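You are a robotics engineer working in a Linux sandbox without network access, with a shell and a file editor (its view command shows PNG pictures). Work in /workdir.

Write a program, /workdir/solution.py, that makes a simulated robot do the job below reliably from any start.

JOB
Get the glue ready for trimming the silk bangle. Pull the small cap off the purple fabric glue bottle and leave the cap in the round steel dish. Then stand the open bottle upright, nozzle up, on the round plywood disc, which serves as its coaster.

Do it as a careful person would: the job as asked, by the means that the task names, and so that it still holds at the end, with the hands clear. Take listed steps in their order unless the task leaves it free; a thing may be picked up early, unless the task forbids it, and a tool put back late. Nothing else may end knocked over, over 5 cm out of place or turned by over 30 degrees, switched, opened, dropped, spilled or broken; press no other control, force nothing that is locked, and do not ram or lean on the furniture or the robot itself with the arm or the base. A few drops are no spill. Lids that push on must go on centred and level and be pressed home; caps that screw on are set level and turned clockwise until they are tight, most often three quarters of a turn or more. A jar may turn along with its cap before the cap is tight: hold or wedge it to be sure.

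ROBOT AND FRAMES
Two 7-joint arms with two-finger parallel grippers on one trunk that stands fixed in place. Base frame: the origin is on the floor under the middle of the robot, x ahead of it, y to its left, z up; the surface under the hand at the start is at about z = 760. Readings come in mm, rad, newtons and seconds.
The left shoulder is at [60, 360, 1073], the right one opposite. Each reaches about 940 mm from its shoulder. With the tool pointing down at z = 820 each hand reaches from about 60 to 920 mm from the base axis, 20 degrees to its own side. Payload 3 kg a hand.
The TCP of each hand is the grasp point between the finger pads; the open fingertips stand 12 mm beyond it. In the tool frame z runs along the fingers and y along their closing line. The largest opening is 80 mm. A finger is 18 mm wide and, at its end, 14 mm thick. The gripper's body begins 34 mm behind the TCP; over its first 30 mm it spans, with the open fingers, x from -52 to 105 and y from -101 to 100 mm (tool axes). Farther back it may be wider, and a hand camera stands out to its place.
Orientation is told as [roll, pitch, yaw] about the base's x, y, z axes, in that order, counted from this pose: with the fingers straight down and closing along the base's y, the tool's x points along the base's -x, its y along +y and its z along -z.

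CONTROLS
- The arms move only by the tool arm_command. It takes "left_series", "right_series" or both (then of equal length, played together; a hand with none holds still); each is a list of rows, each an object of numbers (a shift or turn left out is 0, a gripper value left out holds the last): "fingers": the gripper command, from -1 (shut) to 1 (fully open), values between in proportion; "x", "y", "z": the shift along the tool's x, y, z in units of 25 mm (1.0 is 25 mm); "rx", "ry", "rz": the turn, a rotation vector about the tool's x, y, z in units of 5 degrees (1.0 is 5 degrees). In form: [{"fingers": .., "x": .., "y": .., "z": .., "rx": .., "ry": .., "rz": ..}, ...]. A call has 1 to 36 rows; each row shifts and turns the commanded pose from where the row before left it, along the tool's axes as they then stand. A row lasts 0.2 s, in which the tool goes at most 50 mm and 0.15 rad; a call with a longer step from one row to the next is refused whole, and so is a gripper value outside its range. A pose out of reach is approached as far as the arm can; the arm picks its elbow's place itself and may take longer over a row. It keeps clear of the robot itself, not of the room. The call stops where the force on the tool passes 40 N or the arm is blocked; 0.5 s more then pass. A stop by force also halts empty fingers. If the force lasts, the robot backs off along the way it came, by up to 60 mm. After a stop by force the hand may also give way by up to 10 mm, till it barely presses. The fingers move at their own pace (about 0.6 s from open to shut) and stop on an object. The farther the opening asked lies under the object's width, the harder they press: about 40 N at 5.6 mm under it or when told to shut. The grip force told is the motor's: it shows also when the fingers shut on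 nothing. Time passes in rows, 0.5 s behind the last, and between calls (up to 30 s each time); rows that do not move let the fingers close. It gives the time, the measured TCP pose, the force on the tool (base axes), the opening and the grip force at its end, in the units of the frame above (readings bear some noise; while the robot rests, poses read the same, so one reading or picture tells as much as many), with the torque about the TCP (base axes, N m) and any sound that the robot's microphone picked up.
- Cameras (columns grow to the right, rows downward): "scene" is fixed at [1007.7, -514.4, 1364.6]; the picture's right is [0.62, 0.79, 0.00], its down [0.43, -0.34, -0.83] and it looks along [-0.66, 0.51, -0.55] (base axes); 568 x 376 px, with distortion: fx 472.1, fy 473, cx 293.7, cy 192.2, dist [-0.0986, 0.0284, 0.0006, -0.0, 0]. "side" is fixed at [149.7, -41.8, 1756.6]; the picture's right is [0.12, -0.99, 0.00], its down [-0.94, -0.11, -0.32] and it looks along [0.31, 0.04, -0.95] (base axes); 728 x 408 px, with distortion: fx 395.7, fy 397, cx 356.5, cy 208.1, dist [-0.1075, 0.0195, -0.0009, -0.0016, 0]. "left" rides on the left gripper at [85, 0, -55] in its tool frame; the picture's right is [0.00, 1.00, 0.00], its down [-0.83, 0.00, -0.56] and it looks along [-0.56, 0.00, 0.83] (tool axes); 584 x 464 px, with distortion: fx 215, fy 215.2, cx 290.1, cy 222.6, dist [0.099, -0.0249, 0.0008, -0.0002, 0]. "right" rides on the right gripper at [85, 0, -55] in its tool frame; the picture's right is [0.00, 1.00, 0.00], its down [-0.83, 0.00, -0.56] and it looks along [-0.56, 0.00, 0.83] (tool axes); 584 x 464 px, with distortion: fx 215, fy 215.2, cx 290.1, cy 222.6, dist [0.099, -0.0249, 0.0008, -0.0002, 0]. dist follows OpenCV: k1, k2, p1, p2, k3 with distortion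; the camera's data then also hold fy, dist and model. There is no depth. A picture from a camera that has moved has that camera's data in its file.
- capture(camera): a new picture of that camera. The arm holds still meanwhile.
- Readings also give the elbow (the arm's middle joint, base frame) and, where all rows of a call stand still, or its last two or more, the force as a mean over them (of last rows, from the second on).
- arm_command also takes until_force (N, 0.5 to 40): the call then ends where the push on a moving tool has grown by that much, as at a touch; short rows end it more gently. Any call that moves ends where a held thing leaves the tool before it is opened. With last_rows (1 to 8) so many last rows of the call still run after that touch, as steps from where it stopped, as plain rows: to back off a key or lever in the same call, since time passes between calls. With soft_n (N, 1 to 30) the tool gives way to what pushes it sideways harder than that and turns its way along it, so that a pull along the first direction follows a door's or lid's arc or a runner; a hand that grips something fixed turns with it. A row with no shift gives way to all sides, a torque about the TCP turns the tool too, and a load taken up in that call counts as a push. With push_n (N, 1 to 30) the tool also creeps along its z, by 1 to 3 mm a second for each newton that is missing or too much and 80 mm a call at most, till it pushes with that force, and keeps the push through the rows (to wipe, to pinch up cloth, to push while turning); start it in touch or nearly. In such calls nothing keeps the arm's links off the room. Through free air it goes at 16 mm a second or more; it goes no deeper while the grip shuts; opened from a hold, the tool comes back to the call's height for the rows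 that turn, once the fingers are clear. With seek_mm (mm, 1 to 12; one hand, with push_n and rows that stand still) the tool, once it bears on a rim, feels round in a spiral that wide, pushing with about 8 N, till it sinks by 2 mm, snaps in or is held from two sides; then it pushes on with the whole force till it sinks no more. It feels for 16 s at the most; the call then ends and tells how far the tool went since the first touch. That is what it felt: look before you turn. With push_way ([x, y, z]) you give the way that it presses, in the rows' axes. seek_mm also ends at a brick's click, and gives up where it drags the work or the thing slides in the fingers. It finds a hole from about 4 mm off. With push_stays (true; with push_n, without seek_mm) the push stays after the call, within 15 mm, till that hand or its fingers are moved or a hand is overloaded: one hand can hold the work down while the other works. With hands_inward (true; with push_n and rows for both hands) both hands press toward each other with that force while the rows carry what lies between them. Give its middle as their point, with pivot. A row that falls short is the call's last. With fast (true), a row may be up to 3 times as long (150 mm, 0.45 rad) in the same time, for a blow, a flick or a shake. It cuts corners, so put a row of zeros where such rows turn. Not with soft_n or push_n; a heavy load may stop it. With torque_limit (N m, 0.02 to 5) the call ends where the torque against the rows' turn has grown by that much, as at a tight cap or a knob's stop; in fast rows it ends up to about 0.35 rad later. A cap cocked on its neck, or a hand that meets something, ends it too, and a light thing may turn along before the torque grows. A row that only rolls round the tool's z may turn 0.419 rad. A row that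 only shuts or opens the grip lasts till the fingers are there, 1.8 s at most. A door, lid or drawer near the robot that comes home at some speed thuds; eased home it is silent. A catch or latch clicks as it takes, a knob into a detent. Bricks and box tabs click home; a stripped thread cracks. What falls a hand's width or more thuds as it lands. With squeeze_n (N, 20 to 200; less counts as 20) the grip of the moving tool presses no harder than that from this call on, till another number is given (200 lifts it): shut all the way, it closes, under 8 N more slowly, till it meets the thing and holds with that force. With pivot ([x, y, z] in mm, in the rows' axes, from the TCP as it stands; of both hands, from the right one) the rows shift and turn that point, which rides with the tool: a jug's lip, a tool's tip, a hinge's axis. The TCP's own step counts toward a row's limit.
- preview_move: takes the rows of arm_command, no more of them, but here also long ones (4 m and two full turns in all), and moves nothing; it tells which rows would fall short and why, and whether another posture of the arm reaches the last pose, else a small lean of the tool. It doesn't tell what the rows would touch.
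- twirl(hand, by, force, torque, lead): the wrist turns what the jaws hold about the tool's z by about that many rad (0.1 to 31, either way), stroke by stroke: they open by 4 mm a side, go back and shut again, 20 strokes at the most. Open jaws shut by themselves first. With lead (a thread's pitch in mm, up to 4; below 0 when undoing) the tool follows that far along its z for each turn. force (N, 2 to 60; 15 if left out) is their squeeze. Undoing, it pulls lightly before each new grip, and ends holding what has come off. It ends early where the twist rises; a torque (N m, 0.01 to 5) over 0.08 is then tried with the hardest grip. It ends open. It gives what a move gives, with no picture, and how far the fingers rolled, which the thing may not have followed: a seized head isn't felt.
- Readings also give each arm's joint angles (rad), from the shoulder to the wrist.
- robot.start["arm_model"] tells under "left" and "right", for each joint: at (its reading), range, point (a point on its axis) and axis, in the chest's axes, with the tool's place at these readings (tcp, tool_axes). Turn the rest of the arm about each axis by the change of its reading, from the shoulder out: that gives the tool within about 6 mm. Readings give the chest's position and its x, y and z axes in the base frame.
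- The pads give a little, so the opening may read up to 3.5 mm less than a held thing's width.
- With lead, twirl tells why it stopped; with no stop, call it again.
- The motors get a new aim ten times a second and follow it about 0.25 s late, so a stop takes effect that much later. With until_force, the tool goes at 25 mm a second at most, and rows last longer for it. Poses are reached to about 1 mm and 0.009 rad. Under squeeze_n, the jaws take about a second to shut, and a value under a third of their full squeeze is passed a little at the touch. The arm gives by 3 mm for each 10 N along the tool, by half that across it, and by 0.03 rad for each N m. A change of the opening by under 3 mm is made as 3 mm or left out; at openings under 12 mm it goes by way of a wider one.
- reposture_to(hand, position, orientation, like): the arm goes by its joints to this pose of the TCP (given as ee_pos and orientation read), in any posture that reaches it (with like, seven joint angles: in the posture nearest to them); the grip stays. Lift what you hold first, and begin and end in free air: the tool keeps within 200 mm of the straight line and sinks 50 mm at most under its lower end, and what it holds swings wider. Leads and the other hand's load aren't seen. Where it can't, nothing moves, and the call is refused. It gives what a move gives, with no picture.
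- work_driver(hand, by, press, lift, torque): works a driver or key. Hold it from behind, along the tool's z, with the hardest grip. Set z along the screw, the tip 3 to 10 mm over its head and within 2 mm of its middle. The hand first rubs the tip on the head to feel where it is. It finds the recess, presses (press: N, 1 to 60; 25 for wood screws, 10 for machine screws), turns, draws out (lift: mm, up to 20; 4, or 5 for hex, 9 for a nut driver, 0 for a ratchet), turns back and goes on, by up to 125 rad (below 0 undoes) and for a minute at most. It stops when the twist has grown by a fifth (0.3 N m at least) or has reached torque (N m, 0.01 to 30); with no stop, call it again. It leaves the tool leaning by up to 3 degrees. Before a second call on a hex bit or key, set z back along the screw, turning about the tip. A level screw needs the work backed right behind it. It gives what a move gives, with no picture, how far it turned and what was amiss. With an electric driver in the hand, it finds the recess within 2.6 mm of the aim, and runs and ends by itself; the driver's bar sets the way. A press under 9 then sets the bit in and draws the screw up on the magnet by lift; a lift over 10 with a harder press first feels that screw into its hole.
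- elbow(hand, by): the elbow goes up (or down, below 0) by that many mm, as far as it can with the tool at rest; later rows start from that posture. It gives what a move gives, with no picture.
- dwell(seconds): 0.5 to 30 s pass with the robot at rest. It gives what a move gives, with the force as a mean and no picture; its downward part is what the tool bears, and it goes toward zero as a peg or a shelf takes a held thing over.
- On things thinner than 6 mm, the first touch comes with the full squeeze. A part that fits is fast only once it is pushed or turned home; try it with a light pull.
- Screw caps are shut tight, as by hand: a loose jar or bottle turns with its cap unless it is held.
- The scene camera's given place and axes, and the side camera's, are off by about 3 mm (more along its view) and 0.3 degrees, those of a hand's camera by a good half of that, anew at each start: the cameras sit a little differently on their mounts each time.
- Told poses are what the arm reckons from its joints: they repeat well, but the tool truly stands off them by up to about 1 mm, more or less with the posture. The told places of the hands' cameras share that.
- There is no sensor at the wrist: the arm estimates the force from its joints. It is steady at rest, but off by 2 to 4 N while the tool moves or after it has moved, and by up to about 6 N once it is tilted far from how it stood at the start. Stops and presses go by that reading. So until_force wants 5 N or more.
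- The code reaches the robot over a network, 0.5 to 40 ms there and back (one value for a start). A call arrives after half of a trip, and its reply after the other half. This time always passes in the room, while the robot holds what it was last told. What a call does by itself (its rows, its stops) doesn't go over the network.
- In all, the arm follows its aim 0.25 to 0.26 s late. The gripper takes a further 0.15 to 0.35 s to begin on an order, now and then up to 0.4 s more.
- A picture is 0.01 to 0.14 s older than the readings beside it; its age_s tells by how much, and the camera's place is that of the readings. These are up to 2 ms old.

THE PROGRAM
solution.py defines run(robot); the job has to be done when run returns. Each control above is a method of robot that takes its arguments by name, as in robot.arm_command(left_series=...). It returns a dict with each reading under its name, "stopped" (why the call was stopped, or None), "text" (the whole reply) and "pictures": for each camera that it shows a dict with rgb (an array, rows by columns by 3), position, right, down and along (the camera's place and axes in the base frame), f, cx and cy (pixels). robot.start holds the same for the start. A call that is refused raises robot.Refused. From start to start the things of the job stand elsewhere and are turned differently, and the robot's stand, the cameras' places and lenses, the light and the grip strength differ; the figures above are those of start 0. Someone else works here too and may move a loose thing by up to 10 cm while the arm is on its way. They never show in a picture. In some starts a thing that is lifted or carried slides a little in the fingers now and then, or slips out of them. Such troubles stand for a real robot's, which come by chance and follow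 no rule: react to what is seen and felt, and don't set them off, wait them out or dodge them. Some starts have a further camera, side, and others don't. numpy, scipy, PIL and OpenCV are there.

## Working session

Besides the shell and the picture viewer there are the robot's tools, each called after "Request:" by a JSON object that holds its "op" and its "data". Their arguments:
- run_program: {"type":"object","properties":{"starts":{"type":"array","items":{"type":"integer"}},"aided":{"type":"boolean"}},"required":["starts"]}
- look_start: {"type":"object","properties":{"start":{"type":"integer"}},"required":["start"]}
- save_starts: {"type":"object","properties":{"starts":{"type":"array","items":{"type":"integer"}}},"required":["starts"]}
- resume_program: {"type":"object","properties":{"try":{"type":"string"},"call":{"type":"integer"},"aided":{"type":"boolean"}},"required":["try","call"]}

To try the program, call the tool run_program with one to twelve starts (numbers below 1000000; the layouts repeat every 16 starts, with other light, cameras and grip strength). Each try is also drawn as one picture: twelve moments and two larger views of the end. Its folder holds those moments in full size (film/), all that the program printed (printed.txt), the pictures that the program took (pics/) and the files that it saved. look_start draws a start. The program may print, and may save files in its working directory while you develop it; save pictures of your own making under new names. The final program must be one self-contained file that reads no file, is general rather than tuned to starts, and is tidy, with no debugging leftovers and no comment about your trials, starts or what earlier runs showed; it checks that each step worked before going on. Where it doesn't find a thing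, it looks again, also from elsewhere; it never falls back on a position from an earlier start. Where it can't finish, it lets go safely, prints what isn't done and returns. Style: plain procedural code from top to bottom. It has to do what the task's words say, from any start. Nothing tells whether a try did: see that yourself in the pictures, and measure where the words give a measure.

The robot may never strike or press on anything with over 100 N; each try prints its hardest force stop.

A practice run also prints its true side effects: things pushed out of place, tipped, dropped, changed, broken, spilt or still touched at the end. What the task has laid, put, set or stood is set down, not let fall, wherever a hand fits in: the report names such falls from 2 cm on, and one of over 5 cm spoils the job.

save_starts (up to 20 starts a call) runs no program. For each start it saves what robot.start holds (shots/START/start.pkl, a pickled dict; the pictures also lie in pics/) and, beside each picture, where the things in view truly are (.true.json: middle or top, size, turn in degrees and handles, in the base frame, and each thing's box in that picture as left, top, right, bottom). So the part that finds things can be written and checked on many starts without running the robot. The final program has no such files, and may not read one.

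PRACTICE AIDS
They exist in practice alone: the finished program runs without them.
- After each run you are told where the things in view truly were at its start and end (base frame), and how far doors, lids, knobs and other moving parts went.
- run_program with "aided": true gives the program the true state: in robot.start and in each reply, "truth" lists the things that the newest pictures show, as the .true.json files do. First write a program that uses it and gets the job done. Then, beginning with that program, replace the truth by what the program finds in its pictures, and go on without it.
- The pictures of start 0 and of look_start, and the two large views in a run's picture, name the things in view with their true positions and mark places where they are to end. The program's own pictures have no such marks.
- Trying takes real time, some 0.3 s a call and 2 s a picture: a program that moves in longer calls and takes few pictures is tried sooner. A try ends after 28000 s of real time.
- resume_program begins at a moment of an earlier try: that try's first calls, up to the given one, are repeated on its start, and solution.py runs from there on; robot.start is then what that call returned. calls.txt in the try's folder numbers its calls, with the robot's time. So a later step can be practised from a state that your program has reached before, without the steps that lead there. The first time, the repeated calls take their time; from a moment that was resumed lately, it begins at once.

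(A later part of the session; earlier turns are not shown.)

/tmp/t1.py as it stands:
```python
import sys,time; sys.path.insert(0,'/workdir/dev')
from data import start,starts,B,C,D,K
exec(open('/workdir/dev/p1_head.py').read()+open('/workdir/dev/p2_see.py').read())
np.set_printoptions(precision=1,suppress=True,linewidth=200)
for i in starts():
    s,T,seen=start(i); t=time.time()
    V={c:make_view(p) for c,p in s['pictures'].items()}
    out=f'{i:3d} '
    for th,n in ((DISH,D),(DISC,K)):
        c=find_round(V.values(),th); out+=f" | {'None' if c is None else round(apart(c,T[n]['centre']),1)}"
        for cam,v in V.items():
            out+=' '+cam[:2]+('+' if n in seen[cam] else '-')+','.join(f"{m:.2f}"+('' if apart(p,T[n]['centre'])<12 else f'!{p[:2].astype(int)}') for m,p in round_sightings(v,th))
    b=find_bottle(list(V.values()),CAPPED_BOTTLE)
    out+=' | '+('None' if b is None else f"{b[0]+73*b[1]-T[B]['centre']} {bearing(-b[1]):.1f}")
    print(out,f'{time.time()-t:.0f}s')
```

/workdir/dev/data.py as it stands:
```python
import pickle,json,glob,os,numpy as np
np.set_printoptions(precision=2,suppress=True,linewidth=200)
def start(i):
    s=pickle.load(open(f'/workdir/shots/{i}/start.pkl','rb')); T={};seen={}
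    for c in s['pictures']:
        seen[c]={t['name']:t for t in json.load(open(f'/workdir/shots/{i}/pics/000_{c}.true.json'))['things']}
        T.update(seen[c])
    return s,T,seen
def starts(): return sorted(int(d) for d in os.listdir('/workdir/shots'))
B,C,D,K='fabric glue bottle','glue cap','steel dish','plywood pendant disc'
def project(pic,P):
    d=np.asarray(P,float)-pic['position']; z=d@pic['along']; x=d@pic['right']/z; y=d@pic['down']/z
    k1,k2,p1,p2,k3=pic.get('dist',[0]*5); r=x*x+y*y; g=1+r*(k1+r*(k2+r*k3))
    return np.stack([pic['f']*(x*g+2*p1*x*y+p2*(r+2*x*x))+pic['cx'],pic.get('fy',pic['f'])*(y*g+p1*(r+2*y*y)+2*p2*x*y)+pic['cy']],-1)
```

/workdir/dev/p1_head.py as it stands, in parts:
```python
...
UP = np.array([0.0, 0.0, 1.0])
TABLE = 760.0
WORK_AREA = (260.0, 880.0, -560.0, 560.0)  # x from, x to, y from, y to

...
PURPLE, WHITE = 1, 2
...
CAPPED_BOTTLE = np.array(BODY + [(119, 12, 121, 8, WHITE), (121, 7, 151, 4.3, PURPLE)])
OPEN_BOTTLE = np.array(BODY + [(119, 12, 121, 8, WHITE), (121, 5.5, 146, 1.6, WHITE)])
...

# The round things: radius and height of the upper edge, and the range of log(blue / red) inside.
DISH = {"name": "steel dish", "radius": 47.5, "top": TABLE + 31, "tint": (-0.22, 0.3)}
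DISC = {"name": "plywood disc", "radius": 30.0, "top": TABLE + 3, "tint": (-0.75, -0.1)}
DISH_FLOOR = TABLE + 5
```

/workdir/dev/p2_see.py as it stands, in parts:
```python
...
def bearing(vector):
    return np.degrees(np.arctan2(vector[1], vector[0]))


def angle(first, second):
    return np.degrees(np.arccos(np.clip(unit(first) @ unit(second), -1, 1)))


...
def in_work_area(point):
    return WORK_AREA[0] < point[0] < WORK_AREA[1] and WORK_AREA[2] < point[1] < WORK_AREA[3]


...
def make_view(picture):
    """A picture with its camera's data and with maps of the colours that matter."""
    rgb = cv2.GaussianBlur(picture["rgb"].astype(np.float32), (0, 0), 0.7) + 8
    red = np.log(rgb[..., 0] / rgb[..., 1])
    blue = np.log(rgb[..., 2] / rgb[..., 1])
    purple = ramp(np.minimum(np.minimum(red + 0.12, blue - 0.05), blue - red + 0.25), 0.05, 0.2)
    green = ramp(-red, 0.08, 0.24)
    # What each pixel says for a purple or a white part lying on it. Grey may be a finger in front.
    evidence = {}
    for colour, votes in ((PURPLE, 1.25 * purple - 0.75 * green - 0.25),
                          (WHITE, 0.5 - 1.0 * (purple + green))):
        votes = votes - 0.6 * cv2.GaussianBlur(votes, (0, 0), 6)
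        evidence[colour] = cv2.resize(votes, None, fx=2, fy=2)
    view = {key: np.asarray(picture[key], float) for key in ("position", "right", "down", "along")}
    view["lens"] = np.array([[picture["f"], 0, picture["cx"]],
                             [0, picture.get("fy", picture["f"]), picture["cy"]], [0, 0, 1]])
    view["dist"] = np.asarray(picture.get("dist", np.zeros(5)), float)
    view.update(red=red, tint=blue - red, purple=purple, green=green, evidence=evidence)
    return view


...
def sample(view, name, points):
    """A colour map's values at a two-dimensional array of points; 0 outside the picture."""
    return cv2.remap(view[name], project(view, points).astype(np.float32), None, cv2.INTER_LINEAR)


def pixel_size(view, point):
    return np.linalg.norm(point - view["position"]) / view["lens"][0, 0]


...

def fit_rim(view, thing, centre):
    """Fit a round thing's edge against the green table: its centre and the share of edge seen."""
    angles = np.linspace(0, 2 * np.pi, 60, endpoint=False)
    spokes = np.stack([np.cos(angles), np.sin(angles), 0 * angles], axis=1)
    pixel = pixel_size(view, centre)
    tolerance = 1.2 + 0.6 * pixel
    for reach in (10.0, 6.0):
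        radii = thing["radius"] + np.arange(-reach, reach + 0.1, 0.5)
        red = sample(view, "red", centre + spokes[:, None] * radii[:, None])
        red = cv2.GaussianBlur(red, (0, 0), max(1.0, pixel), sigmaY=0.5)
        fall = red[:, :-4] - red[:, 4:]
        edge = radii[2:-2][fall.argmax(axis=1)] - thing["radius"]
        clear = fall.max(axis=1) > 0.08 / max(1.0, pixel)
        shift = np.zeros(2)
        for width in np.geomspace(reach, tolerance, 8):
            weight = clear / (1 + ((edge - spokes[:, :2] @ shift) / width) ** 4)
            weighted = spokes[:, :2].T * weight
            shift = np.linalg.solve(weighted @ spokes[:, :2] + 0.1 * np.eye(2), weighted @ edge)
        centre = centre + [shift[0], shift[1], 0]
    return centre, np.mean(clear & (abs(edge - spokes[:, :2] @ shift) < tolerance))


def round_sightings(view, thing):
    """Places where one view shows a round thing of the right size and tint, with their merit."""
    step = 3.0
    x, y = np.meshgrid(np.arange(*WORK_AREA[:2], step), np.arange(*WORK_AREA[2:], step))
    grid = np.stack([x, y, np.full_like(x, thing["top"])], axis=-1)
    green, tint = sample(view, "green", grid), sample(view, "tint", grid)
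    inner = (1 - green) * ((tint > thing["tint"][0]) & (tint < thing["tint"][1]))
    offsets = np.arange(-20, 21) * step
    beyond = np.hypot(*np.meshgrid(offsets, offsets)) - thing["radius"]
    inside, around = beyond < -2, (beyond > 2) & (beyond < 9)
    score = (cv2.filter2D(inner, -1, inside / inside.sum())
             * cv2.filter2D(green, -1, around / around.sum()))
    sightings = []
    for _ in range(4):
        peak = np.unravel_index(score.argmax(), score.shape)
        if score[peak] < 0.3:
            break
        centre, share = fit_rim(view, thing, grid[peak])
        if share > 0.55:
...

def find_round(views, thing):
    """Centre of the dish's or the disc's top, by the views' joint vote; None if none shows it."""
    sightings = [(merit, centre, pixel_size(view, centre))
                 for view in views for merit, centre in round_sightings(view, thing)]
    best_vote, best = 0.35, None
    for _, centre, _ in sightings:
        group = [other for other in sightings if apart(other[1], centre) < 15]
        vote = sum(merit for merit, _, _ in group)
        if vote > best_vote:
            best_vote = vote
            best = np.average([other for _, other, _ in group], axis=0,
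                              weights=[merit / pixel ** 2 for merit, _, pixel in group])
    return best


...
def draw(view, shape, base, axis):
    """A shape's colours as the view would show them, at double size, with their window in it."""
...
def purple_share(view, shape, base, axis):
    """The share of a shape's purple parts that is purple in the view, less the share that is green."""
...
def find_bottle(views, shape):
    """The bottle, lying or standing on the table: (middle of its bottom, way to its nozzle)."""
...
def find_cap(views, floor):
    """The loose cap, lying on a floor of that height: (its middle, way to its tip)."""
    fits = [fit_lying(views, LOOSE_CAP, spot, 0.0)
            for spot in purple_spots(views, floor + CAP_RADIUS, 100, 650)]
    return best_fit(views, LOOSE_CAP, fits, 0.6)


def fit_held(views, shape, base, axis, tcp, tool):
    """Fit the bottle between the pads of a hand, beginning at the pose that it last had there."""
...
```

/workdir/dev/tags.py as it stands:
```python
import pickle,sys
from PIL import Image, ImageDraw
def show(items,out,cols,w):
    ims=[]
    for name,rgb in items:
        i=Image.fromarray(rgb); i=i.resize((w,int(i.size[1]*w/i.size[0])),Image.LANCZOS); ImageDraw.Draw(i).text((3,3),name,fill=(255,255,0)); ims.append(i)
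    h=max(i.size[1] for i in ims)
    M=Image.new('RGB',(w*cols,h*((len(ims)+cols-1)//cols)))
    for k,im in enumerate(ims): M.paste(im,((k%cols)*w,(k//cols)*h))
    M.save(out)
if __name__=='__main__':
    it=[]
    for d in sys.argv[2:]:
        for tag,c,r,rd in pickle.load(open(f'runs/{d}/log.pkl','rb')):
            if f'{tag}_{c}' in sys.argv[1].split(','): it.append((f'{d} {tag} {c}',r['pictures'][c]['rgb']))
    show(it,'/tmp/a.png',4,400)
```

View /tmp/a.png

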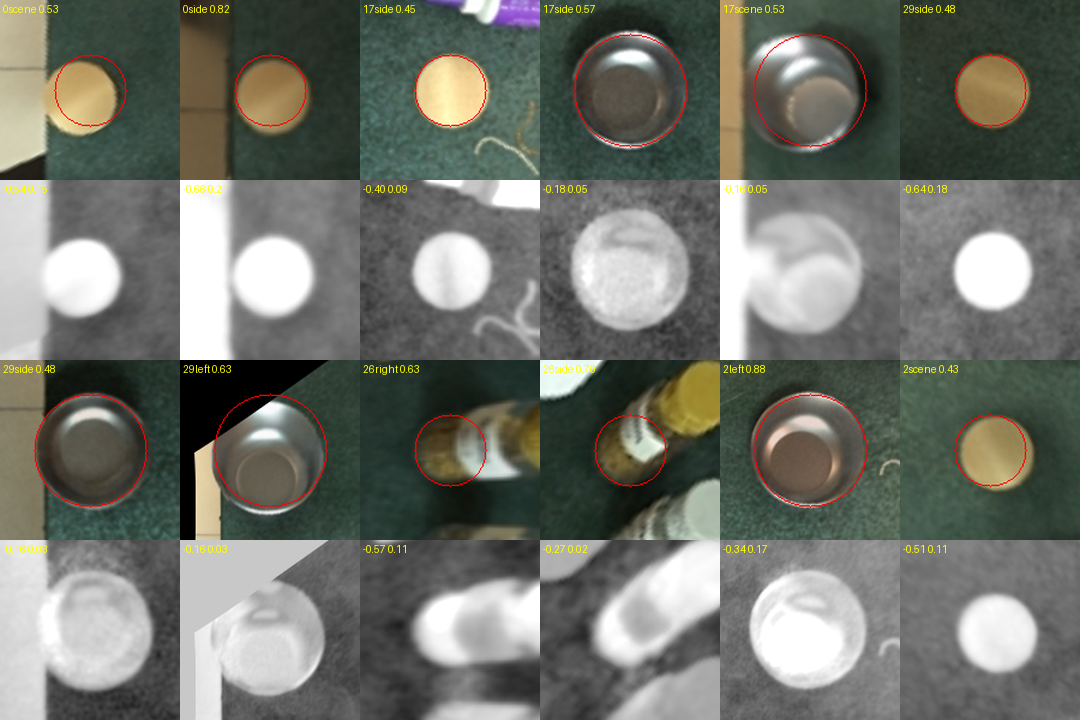

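```bash
cd /workdir; python3 - <<'EOF'
s=open('dev/p2_see.py').read()
a=s.index('def fit_rim'); b=s.index('def find_round')
s=s[:a]+'''def fit_rim(view, thing, centre):
    """Fit a round thing's edge against the green table: its centre and the share of edge seen."""
    angles = np.linspace(0, 2 * np.pi, 60, endpoint=False)
    spokes = np.stack([np.cos(angles), np.sin(angles), 0 * angles], axis=1)
    terms = np.column_stack([spokes[:, :2], np.ones(len(angles))])  # shift in x, in y, swelling
    pixel = max(1.0, pixel_size(view, centre))
    tolerance = 1.0 + 0.5 * pixel
    for reach in (11.0, 8.0):
        radii = thing["radius"] + np.arange(-reach, reach + 0.1, 0.5)
        red = sample(view, "red", centre + spokes[:, None] * radii[:, None])
        red = cv2.GaussianBlur(red, (0, 0), pixel, sigmaY=0.5)
        fall = red[:, :-4] - red[:, 4:]
        edge = radii[2:-2][fall.argmax(axis=1)] - thing["radius"]
        clear = fall.max(axis=1) > 0.05 / pixel
        solved = np.zeros(3)
        for width in np.geomspace(reach, tolerance, 8):
            weighted = terms.T * clear / (1 + ((edge - terms @ solved) / width) ** 4)
            solved = np.linalg.solve(weighted @ terms + np.diag([0.1, 0.1, 2]), weighted @ edge)
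        centre = centre + [solved[0], solved[1], 0]
    if not -2.5 < solved[2] < 2.5 + 1.5 * pixel:  # blur makes bright things look a little larger
        return centre, 0.0
    return centre, np.mean(clear & (abs(edge - terms @ solved) < tolerance))


def round_sightings(view, thing):
    """Places where one view shows a round thing of the right size and look, with their merit."""
    step = 3.0
    x, y = np.meshgrid(np.arange(WORK_AREA[0] - 60, WORK_AREA[1] + 60, step),
                       np.arange(WORK_AREA[2] - 60, WORK_AREA[3] + 60, step))
    grid = np.stack([x, y, np.full_like(x, thing["top"])], axis=-1)
    green, tint, light = (sample(view, name, grid) for name in ("green", "tint", "light"))
    inner = (1 - green) * ((light > 0) & (tint > thing["tint"][0]) & (tint < thing["tint"][1]))
    offsets = np.arange(-20, 21) * step
    beyond = np.hypot(*np.meshgrid(offsets, offsets)) - thing["radius"]
    inside, around = beyond < -2, (beyond > 4) & (beyond < 11)
    score = (cv2.filter2D(inner, -1, inside / inside.sum())
             * cv2.filter2D(green, -1, around / around.sum()))
    sightings = []
    for _ in range(5):
        peak = np.unravel_index(score.argmax(), score.shape)
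        if score[peak] < 0.3:
            break
        centre, share = fit_rim(view, thing, grid[peak])
        distance = np.hypot(x - centre[0], y - centre[1])
        dark, bright = np.percentile(light[distance < thing["radius"] - 6], [15, 85])
        if share > 0.55 and bright - dark < thing["contrast"] and in_work_area(centre):
            sightings.append((share * score[peak], centre))
        score[distance < thing["radius"]] = 0
    return sightings


'''+s[b:]
s=s.replace('view.update(red=red, tint=blue - red, purple=purple, green=green, evidence=evidence)','view.update(red=red, tint=blue - red, light=np.log(rgb[..., 1]), purple=purple, green=green,\n                evidence=evidence)')
open('dev/p2_see.py','w').write(s)
h=open('dev/p1_head.py').read()
a=h.index('# The round things'); b=h.index('DISH_FLOOR')
h=h[:a]+'''# The round things: radius and height of the upper edge; inside it, the range of log(blue / red)
# and the most that log(brightness) varies.
DISH = {"name": "steel dish", "radius": 47.5, "top": TABLE + 31, "tint": (-0.5, 0.4), "contrast": 3.0}
DISC = {"name": "plywood disc", "radius": 30.0, "top": TABLE + 3, "tint": (-0.9, -0.08), "contrast": 0.5}
'''+h[b:]
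h=h.replace('(260.0, 880.0,','(260.0, 850.0,')
open('dev/p1_head.py','w').write(h)
t=open('/tmp/t1.py').read().replace("+('+' if n in seen[cam] else '-')","").replace("    b=find_bottle","    print(out);continue\n    b=find_bottle").replace("<12 else","<20 else")
open('/tmp/t1.py','w').write(t)
EOF
python3 /tmp/t1.py
```

```text
  0  | 4.9 sc0.76 ri le0.93 si | 7.5 sc0.57 ri le si0.53
  1  | 2.3 sc0.68 ri0.58 le si0.98 | 1.4 sc0.52 ri0.79 le0.89 si1.00
  2  | 2.0 sc0.91 ri0.96 le0.67 si0.94 | 1.1 sc0.82 ri0.97 le0.22 si0.99
  3  | 1.6 sc0.85 ri le0.93 si | 1.6 sc ri0.99 le0.70 si0.84
  4  | 2.9 sc0.61 ri le0.75 si | 0.7 sc0.88 ri1.00 le0.98 si1.00
  5  | 7.1 sc0.95 ri le si0.85 | 2.6 sc0.64,0.30 ri0.59 le si0.99
  6  | 2.7 sc0.55 ri le0.97 si0.89 | 4.0 sc0.96 ri0.93 le si0.71
  7  | 1.4 sc0.97 ri le si0.68 | 1.1 sc0.87 ri le si0.99
  8  | 2.7 sc0.97 ri le0.99 si0.87 | 2.0 sc0.88 ri1.00 le si0.99
  9  | 5.1 sc0.49 ri le0.34 si0.47 | 3.7 sc0.43 ri0.95 le si0.89
 10  | 1.7 sc0.58 ri le0.74 si0.40 | 10.9 sc0.88,0.37![795 548] ri le si0.42
 11  | 2.9 sc0.94 ri0.81 le0.95 si0.92 | 2.0 sc0.95 ri0.98 le0.96 si1.00
 12  | 2.3 sc0.65 ri le0.97 si0.43 | 2.0 sc1.00 ri le0.86 si0.98
 13  | 1.1 sc0.41 ri0.66 le si | 1.2 sc1.00 ri1.00 le si0.82
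 14  | 1.3 sc0.94 ri le0.81 si0.41 | 2.1 sc0.94 ri0.44 le0.76 si1.00
 15  | 1.3 sc0.84 ri le0.96 si0.71 | 1.0 sc0.88 ri le0.99 si0.96
 16  | 2.5 sc0.78 ri le0.88 si0.41 | 3.6 sc0.56,0.28,0.24 ri le si0.77
 17  | 2.4 sc0.42 ri le si0.92 | 2.3 sc0.83 ri0.49 le0.94 si0.90
 18  | 0.2 sc0.66 ri0.92 le0.97 si0.77 | 0.9 sc0.45 ri1.00 le1.00 si1.00
 19  | 1.8 sc0.89 ri le0.40 si0.80 | 1.5 sc0.90 ri0.98 le0.98 si0.71
 20  | 4.9 sc0.39 ri le0.83 si | 2.8 sc0.73 ri1.00 le0.94 si0.98
 21  | 3.3 sc0.80 ri le si0.78 | 2.8 sc1.00,0.40![795 534] ri le si0.99
 22  | 1.2 sc0.94 ri le0.97 si0.83 | 4.3 sc0.52,0.25![539 148],0.28 ri0.99 le si
 23  | 2.0 sc0.83 ri le0.38 si0.71 | 1.8 sc0.96 ri le si0.96,0.25![631 445]
 24  | 1.3 sc0.86 ri le0.81 si0.91 | 0.9 sc0.89,0.30![555 295] ri1.00 le0.99 si1.00
 25  | 3.9 sc0.97 ri le0.88 si0.78 | 1.1 sc0.69 ri1.00 le si0.99
 26  | 16.4 sc0.79 ri le si0.41 | 7.4 sc0.91,0.34![635 413] ri le0.38![797 526] si0.86
 27  | 1.7 sc0.95 ri0.93 le0.92 si0.93 | 0.8 sc0.98 ri1.00 le0.91 si0.99
 28  | 4.6 sc0.42 ri le0.86 si | 3.8 sc0.61 ri le0.63 si0.89
 29  | 2.4 sc0.33 ri le0.39 si0.50 | 2.6 sc0.45 ri le si0.75
 30  | 2.5 sc0.74 ri le0.49 si0.61 | 0.6 sc1.00 ri1.00 le0.98 si1.00
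 31  | 1.9 sc0.72 ri le0.82 si | 0.8 sc0.99 ri0.99 le0.95 si0.86
 32  | 7.9 sc0.94 ri le si0.67 | 3.5 sc0.40 ri le si0.86
 33  | 1.5 sc0.61 ri le si0.96 | 1.7 sc0.97 ri0.62 le0.94 si1.00
 34  | 1.7 sc0.71 ri0.58 le0.93 si0.78 | 2.2 sc0.99 ri0.98 le0.98 si1.00
 35  | 2.8 sc0.71 ri le si0.42 | 0.9 sc1.00 ri1.00 le0.47 si0.99
```

```bash
cd /workdir; cat > dev/t3.py <<'EOF'
import sys,time,pickle; sys.path.insert(0,'/workdir/dev')
from data import B,C,D,K
exec(open('/workdir/dev/p1_head.py').read()+open('/workdir/dev/p2_see.py').read())
np.set_printoptions(precision=1,suppress=True,linewidth=200,sign=' ')
DOWN=np.diag([-1.,1,-1])
for s in (0,1,3,4,5,6):
    L={};T={}
    for tag,c,r,rd in pickle.load(open(f'/workdir/runs/003_start{s}/log.pkl','rb')):
        T.update({t['name']:t for t in r['truth']}); L.setdefault(tag,[[],None,rd]); L[tag][0].append(make_view(r['pictures'][c])); L[tag][1]=dict(T)
    print('==',s)
    o=''
    for tag in ('pre150','pre70','end'):
        if tag not in L: continue
        V,T,rd=L[tag]; sh=OPEN_BOTTLE if tag=='end' else CAPPED_BOTTLE; b=find_bottle(V,sh)
        o+=f" {tag} "+('None' if b is None else f"{b[0]+73*b[1]-T[B]['centre']} {bearing(-b[1]) if tag!='end' else b[1][2]:.1f} {max(purple_share(v,sh,*b) for v in V):.2f}")
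    print(o);o=''
    for tag,th,n in (('survey',DISH,D),('dish',DISH,D),('dishlow',DISH,D),('dropped',DISH,D),('survey',DISC,K),('disc',DISC,K),('over',DISC,K),('near',DISC,K),('end',DISC,K)):
        if tag not in L: continue
        V,T,rd=L[tag]; c=find_round(V,th); o+=f" {tag} "+('None' if c is None else f"{(c-T[n]['centre'])[:2]}")
    if 'dropped' in L:
        V,T,rd=L['dropped']; c=find_cap(V,DISH_FLOOR); o+=' cap '+('None' if c is None else f"{c[0]-T[C]['centre']}")
    print(o);o=''
    rs=np.random.RandomState(s)
    for tag in ('gripped','lifted','up','cap120','cap60','off','over','near'):
        if tag not in L or (s==0 and tag=='off'): continue
        V,T,rd=L[tag]; sh=OPEN_BOTTLE if tag in('off','over','near') else CAPPED_BOTTLE
        P=np.array(rd['right_ee_pos']);R=Rotation.from_euler('xyz',rd['right_orientation']).as_matrix()@DOWN
        ph=np.radians(12+rs.uniform(-8,8)); ax=R@[np.cos(ph),0,-np.sin(ph)]; base=P-(78+rs.uniform(-8,8))*ax+R[:,2]*rs.uniform(-3,3)
        t=time.time(); b,a=fit_held(V,sh,base,ax,P,R); dt=time.time()-t
        o+=f" {tag} {R.T@(b+73*a-T[B]['centre'])}"+(f"{R.T@(b+136*a-T[C]['centre'])}" if sh is CAPPED_BOTTLE else '')+f" {angle(a,UP):.1f}/{T[B]['tilt']};"
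        if tag=='cap120': o+='\n'
    print(o,f'{dt:.1f}s')
EOF
python3 dev/t3.py
```

```text
== 0
 pre150 [-1.7 -0.4  0. ] 3.7 0.96 pre70 [-0.8 -0.4  0. ] 3.8 0.94
 survey [-2.3  0.3] dish [-1.8  2.1] survey [-2.3 -0.8]
 gripped [ 0.4 -0.2 -2.2][ 0.1  0.1 -2.8] 89.4/90; lifted [-0.4 -0.4 -3.6][ 0.6  0.2 -2.8] 90.9/90; up [ 0.4  0.9  0.5][ 0.4  1.2  0.3] 1.2/1; cap120 [ 0.3  0.3  0.6][ 1.2  0.4  0.1] 1.1/1;
 cap60 [ 0.3  0.1  0.7][ 1.2  0.4 -0. ] 1.3/1; 0.2s
== 1
 pre150 [-0.7  0.   0. ] 4.0 0.98 pre70 [-0.   0.4  0. ] 3.8 0.92 end [ 0.3  8.1 -2. ] 1.0 0.83
 survey [-1.3 -0.9] dish [ 0.1 -0.7] dishlow [ 0.4 -1.3] dropped [ 0.3 -0.7] survey [-1.5 -0.3] disc [ 0.8  1. ] over [ 0.9  0.6] near None end None cap [ 2.   0.1 -1. ]
 gripped [ 0.7  0.2 -4.2][ 0.5 -0.1 -4.7] 89.5/90; lifted [ 0.4  0.5 -4.3][ 0.   0.3 -5.2] 87.3/88; up [ 2.9  0.7 -2. ][ 3.7  0.1 -2. ] 4.4/4; cap120 [ 2.2  0.8 -1.4][ 2.8  0.1 -2.6] 4.6/4;
 cap60 [ 2.   0.8 -0.6][ 2.4  0.1 -2.1] 4.9/4; off [ 6.3  0.8 -1.6] 9.2/4; over [ 6.8  0.7 -5.3] 4.9/4; near [ 10.1   1.1 -11.7] 7.0/4; 0.2s
== 3
 pre150 [-1.8  1.8  0. ] 4.1 0.95 pre70 [-0.3  2.   0. ] 4.1 0.92 end [-0.2  6.  -2. ] 1.0 0.82
 survey [-0.4 -2. ] dish [ 0.5 -0.6] dishlow [ 0.3 -0.3] dropped [ 0.5 -0.9] survey [-1.1  0.7] disc None over [ 1.1 -0.3] near None end None cap [ 2.6  0.5 -1. ]
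 gripped [ 0.4  2.9 -3.2][ 0.1  1.7 -3.9] 89.4/90; lifted [ 0.2  1.7 -4.3][ 0.3  1.8 -3.3] 90.9/90; up [-0.5  0.9  1.3][ 0.4  0.8  0.5] 0.5/0; cap120 [-0.5  0.9  1.1][ 0.4  0.9  0.5] 0.4/0;
 cap60 [-0.7  0.6  1. ][ 0.4  0.8  1.4] 0.3/0; off [ 5.6  0.4  0.2] 8.7/0; over [ 4.9  0.6 -2.5] 6.0/2; near [ 6.   1.1 -5.7] 5.2/2; 0.2s
== 4
 pre150 [-0.3  1.2  0. ] 3.8 0.96 pre70 [ 0.4  1.6  0. ] 4.0 0.91 end [-1.  3. -2.] 1.0 0.80
 survey [-1.  -1.1] dish [-0.5 -0.3] dishlow [-2.4 -0. ] dropped [-0.3 -0.3] survey [ 0.5  1.2] disc None over [-1.5  4.4] near None end None cap [ 1.3  0.1 -1. ]
 gripped [ 0.1  1.4 -5.1][ 0.9  1.6 -5.5] 89.8/90; lifted [ 0.3  1.4 -4.7][ 0.2  1.5 -3.9] 89.8/90; up [-0.6  0.3 -0.8][ 0.4  0.5 -0.9] 0.7/1; cap120 [-0.6 -0.6 -0.9][ 0.4 -0.  -0.9] 0.4/1;
 cap60 [-0.7 -0.5 -0.9][ 0.2  0.1 -1.3] 0.4/1; off [ 3.8 -0.5  0.2] 7.8/1; over [-0.4 -0.4 -1.1] 0.1/1; near [ 2.7 -0.3 -0.5] 5.0/1; 0.2s
== 5
 pre150 [-0.8 -2.4  0. ] 4.1 0.84 pre70 [-0.2 -2.6  0. ] 4.1 0.88 end [-3.3  6.9 -2. ] 1.0 0.82
 survey [-1.4 -0.1] dish [-2.3  1.5] dishlow [-4.   2.1] dropped [-2.2  0.9] survey [-2.2  0.2] disc [-1.1  5.7] over [-1.2  5.1] near None end None cap [-1.3  2.7 -1. ]
 gripped [-0.3 -2.5 -1.7][-0.6 -2.3 -2. ] 89.7/90; lifted [-0.8 -2.2 -2.1][ 0.1 -2.6 -1.8] 89.5/90; up [-0.8 -1.9  0.6][-0.9 -1.3  0.3] 0.6/0; cap120 [-0.9 -2.4  0.8][-0.9 -2.   0.6] 0.4/0;
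 cap60 [-0.8 -2.3  0.4][-0.8 -1.9 -0. ] 0.5/0; off [ 5.  -1.9 -1.4] 9.2/0; over [ 3.2 -2.3  1.9] 8.2/0; near [ 4.6 -2.6  1. ] 9.0/0; 0.2s
== 6
 pre150 [ 0.4  1.9  0. ] 3.8 0.93 pre70 [ 1.3  2.   0. ] 3.8 0.90 end [ 0.4 -0.6 -2. ] 1.0 0.95
 survey [ 0.3 -1.3] dish [ 0.1 -1.8] dishlow [-0.1 -1.8] dropped [ 0.5 -2. ] survey [ 1.8  2.3] disc None over [ 0. -1.] near [ 237.2  811.2] end None cap [ 1.5 -1.6 -1. ]
 gripped [-1.9  1.8 -1.8][-1.2  1.9 -2. ] 90.0/90; lifted [-2.8  1.5 -3.7][-1.4  2.4 -0.9] 91.8/89; up [-3.3  0.7  0.9][-3.2  1.5  1.4] 0.5/1; cap120 [-2.9  0.8  1.6][-3.   1.5  1.1] 0.6/1;
 cap60 [-2.7  1.   0.6][-2.6  1.5  0.8] 0.8/1; off [ 2.3  1.4  1.1] 8.3/1; over [ 4.4 -0.7 -2.7] 8.7/1; near [ 5.9 -0.5  0.6] 8.8/0; 0.2s
```

```bash
cd /workdir; cat > dev/t4.py <<'EOF'
import sys,time,pickle,glob; sys.path.insert(0,'/workdir/dev')
from data import B,C,D,K
exec(open('/workdir/dev/p1_head.py').read()+open('/workdir/dev/p2_see.py').read())
np.set_printoptions(precision=1,suppress=True,linewidth=200,sign=' ')
DOWN=np.diag([-1.,1,-1])
cases=[]
for s in (0,1,3,4,5,6):
    L={};T={}
    for tag,c,r,rd in pickle.load(open(f'/workdir/runs/003_start{s}/log.pkl','rb')):
        T.update({t['name']:t for t in r['truth']}); L.setdefault(tag,[[],None,rd]); L[tag][0].append(make_view(r['pictures'][c])); L[tag][1]=dict(T)
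    for tag,(V,T,rd) in L.items():
        if s==0 and tag=='off': continue
        cases.append((s,tag,V,T,rd))
        if tag in('off','over'): cases.append((s,tag+'R',V[1:],T,rd))
def ev(v,pn,wn,k,lum,sig):
    p,g=v['purple'],v['green']; n=np.clip(1-p-g,0,1)
    w=1-g+1e-3
    shade=np.clip((v['light']-cv2.GaussianBlur(v['light']*w,(0,0),sig)/cv2.GaussianBlur(w,(0,0),sig))*3,-1,1)*n*lum
    for col,votes,sg in ((PURPLE,p-g+pn*n,-1),(WHITE,wn*n-p-g,1)):
        v['evidence'][col]=cv2.resize(votes-k*cv2.GaussianBlur(votes,(0,0),sig)+sg*shade,None,fx=2,fy=2)
for par in eval(sys.argv[1]):
    E={}
    rs=np.random.RandomState(1)
    for s,tag,V,T,rd in cases:
        if tag not in ('gripped','up','cap120','off','over','near','end','offR','overR','pre150'): continue
        for v in V: ev(v,*par)
        sh=CAPPED_BOTTLE if tag in('gripped','up','cap120','pre150') else OPEN_BOTTLE
        P=np.array(rd['right_ee_pos']);R=Rotation.from_euler('xyz',rd['right_orientation']).as_matrix()@DOWN
        ph=np.radians(12+rs.uniform(-8,8)); ax=R@[np.cos(ph),0,-np.sin(ph)]; base=P-(78+rs.uniform(-8,8))*ax+R[:,2]*rs.uniform(-3,3)
        b,a=find_bottle(V,sh) if tag in('end','pre150') else fit_held(V,sh,base,ax,P,R)
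        e=R.T@(b+73*a-T[B]['centre'])
        E.setdefault(tag,[]).append((np.hypot(e[0],e[2]),abs(angle(a,UP)-T[B]['tilt'])))
    print(par,' '.join(f"{t} {np.mean(v,0)[0]:.1f}/{np.max(v,0)[0]:.1f},{np.mean(v,0)[1]:.1f}/{np.max(v,0)[1]:.1f}" for t,v in E.items()))
EOF
python3 dev/t4.py "[(0,0,.6,0,6),(0,0,.9,0,6),(0,0,.6,.3,6),(0,0,.8,.5,6),(0,0,.8,.5,4),(.2,.2,.8,.3,6),(0,0,1,.5,6),(0,0,.8,.25,8)]"
```

```text
(0, 0, 0.6, 0, 6) pre150 0.9/1.8,0.0/0.0 gripped 2.7/4.2,0.3/0.4 up 2.6/5.3,1.3/5.7 cap120 1.8/3.8,0.8/3.1 off 2.4/5.1,1.9/5.0 offR 3.9/5.4,5.8/8.6 over 3.4/7.8,2.7/6.0 overR 2.2/5.4,0.9/2.6 near 3.3/6.2,4.5/7.5 end 5.9/9.0,0.0/0.0
(0, 0, 0.9, 0, 6) pre150 0.9/1.3,0.0/0.0 gripped 2.6/4.1,0.3/0.5 up 1.8/3.7,0.4/0.7 cap120 1.7/3.6,0.4/0.6 off 2.3/5.5,1.5/4.8 offR 2.4/3.8,0.4/0.7 over 3.3/8.0,1.7/4.9 overR 2.2/4.5,1.1/2.4 near 3.0/6.7,3.2/5.4 end 6.0/8.7,0.0/0.0
(0, 0, 0.6, 0.3, 6) pre150 0.8/1.3,0.0/0.0 gripped 2.4/3.9,0.2/0.6 up 1.9/4.0,0.4/0.7 cap120 1.9/3.7,0.7/2.7 off 2.5/5.3,1.5/4.8 offR 3.6/4.1,5.7/8.7 over 2.6/5.7,0.6/1.0 overR 2.5/4.7,0.2/0.3 near 3.5/6.7,5.2/7.8 end 6.1/8.1,0.0/0.0
(0, 0, 0.8, 0.5, 6) pre150 0.8/1.5,0.0/0.0 gripped 1.7/2.4,1.1/2.4 up 1.9/3.9,0.4/0.7 cap120 1.7/3.2,0.3/0.6 off 2.0/5.4,1.3/4.6 offR 2.7/4.1,1.8/6.5 over 4.3/10.3,4.1/11.6 overR 2.3/5.6,0.4/1.1 near 2.3/6.7,2.2/3.7 end 6.5/8.6,0.0/0.0
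(0, 0, 0.8, 0.5, 4) pre150 0.8/1.9,0.0/0.0 gripped 2.2/3.9,0.5/1.9 up 1.9/3.7,0.4/0.7 cap120 1.7/3.8,0.4/0.6 off 2.0/5.0,1.4/4.2 offR 3.6/5.9,4.3/8.8 over 5.2/12.8,2.8/9.7 overR 2.5/5.5,0.3/1.0 near 2.2/6.7,2.0/4.0 end 6.6/9.8,0.0/0.0
(0.2, 0.2, 0.8, 0.3, 6) pre150 0.9/1.5,0.0/0.0 gripped 2.3/3.7,0.2/0.6 up 1.8/3.8,0.4/0.7 cap120 1.7/3.4,0.4/0.5 off 2.2/5.6,1.3/4.7 offR 3.0/6.0,2.5/6.5 over 3.8/5.8,5.6/11.3 overR 3.5/5.9,1.7/7.3 near 3.0/6.7,1.0/2.7 end 6.5/9.2,0.0/0.0
(0, 0, 1, 0.5, 6) pre150 0.8/1.5,0.0/0.0 gripped 1.8/2.7,1.5/2.7 up 1.8/3.6,0.3/0.7 cap120 1.6/3.0,0.3/0.4 off 2.0/3.7,0.4/0.6 offR 3.8/11.2,1.6/6.4 over 5.6/7.5,8.0/14.4 overR 2.4/6.2,0.5/0.8 near 3.4/7.0,1.8/3.5 end 6.8/9.8,0.0/0.0
(0, 0, 0.8, 0.25, 8) pre150 0.9/1.5,0.0/0.0 gripped 2.4/3.9,0.3/0.7 up 1.9/3.9,0.4/0.7 cap120 1.7/3.7,0.3/0.6 off 2.2/5.4,1.3/4.6 offR 2.7/3.7,1.6/6.3 over 2.9/5.7,2.2/8.3 overR 2.2/4.3,0.2/0.5 near 2.4/6.7,1.9/3.9 end 6.3/9.1,0.0/0.0
```

```bash
cd /workdir; cat > dev/ov.py <<'EOF'
def overlay(v,rgb,shape,poses,w=260,h=360):
    cv,win=draw(v,shape,*poses[0]); cen=np.array([(win[1].start+win[1].stop)/4,(win[0].start+win[0].stop)/4]); k=min(h/(cv.shape[0]/2),w/(cv.shape[1]/2))*0.8
    A=np.array([[k,0,w/2-k*cen[0]],[0,k,h/2-k*cen[1]]])
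    im=cv2.warpAffine(rgb,A,(w,h),flags=cv2.INTER_CUBIC)
    for p,col in zip(poses,[(255,60,0),(255,255,0)]):
        cv,win=draw(v,shape,*p)
        for m in (cv==1,cv>0):
            for c in cv2.findContours(m.astype(np.uint8),cv2.RETR_LIST,cv2.CHAIN_APPROX_NONE)[0]:
                q=(c[:,0]+[win[1].start,win[0].start]-0.5)/2
                cv2.polylines(im,[(q@A[:,:2].T+A[:,2]).round().astype(np.int32)],True,col,1)
    return im
EOF
python3 - <<'EOF'
s=open('/workdir/dev/t4.py').read()
s=s[:s.index('for par in')].replace("make_view(r['pictures'][c])","dict(make_view(r['pictures'][c]),rgb=r['pictures'][c]['rgb'])")
exec(s+open('/workdir/dev/ov.py').read())
from tags import show
it=[]
for s,tag,V,T,rd in cases:
    if (s,tag) not in ((1,'end'),(5,'end'),(5,'near'),(3,'over'),(6,'off'),(4,'near')): continue
    for v in V: ev(v,0,0,.9,0,6)
    sh=OPEN_BOTTLE
    P=np.array(rd['right_ee_pos']);R=Rotation.from_euler('xyz',rd['right_orientation']).as_matrix()@DOWN
    tb=(np.array(T[B]['centre'])-73*UP,UP)
    b,a=find_bottle(V,sh) if tag=='end' else fit_held(V,sh,*tb,P,R)
    for v in V: it.append((f"{s} {tag} {b+73*a-T[B]['centre']} {angle(a,UP):.1f}/{T[B]['tilt']}",overlay(v,v['rgb'],sh,[(b,a),tb])))
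show(it,'/tmp/a.png',6,260)
EOF
```

```text
(no output)
```

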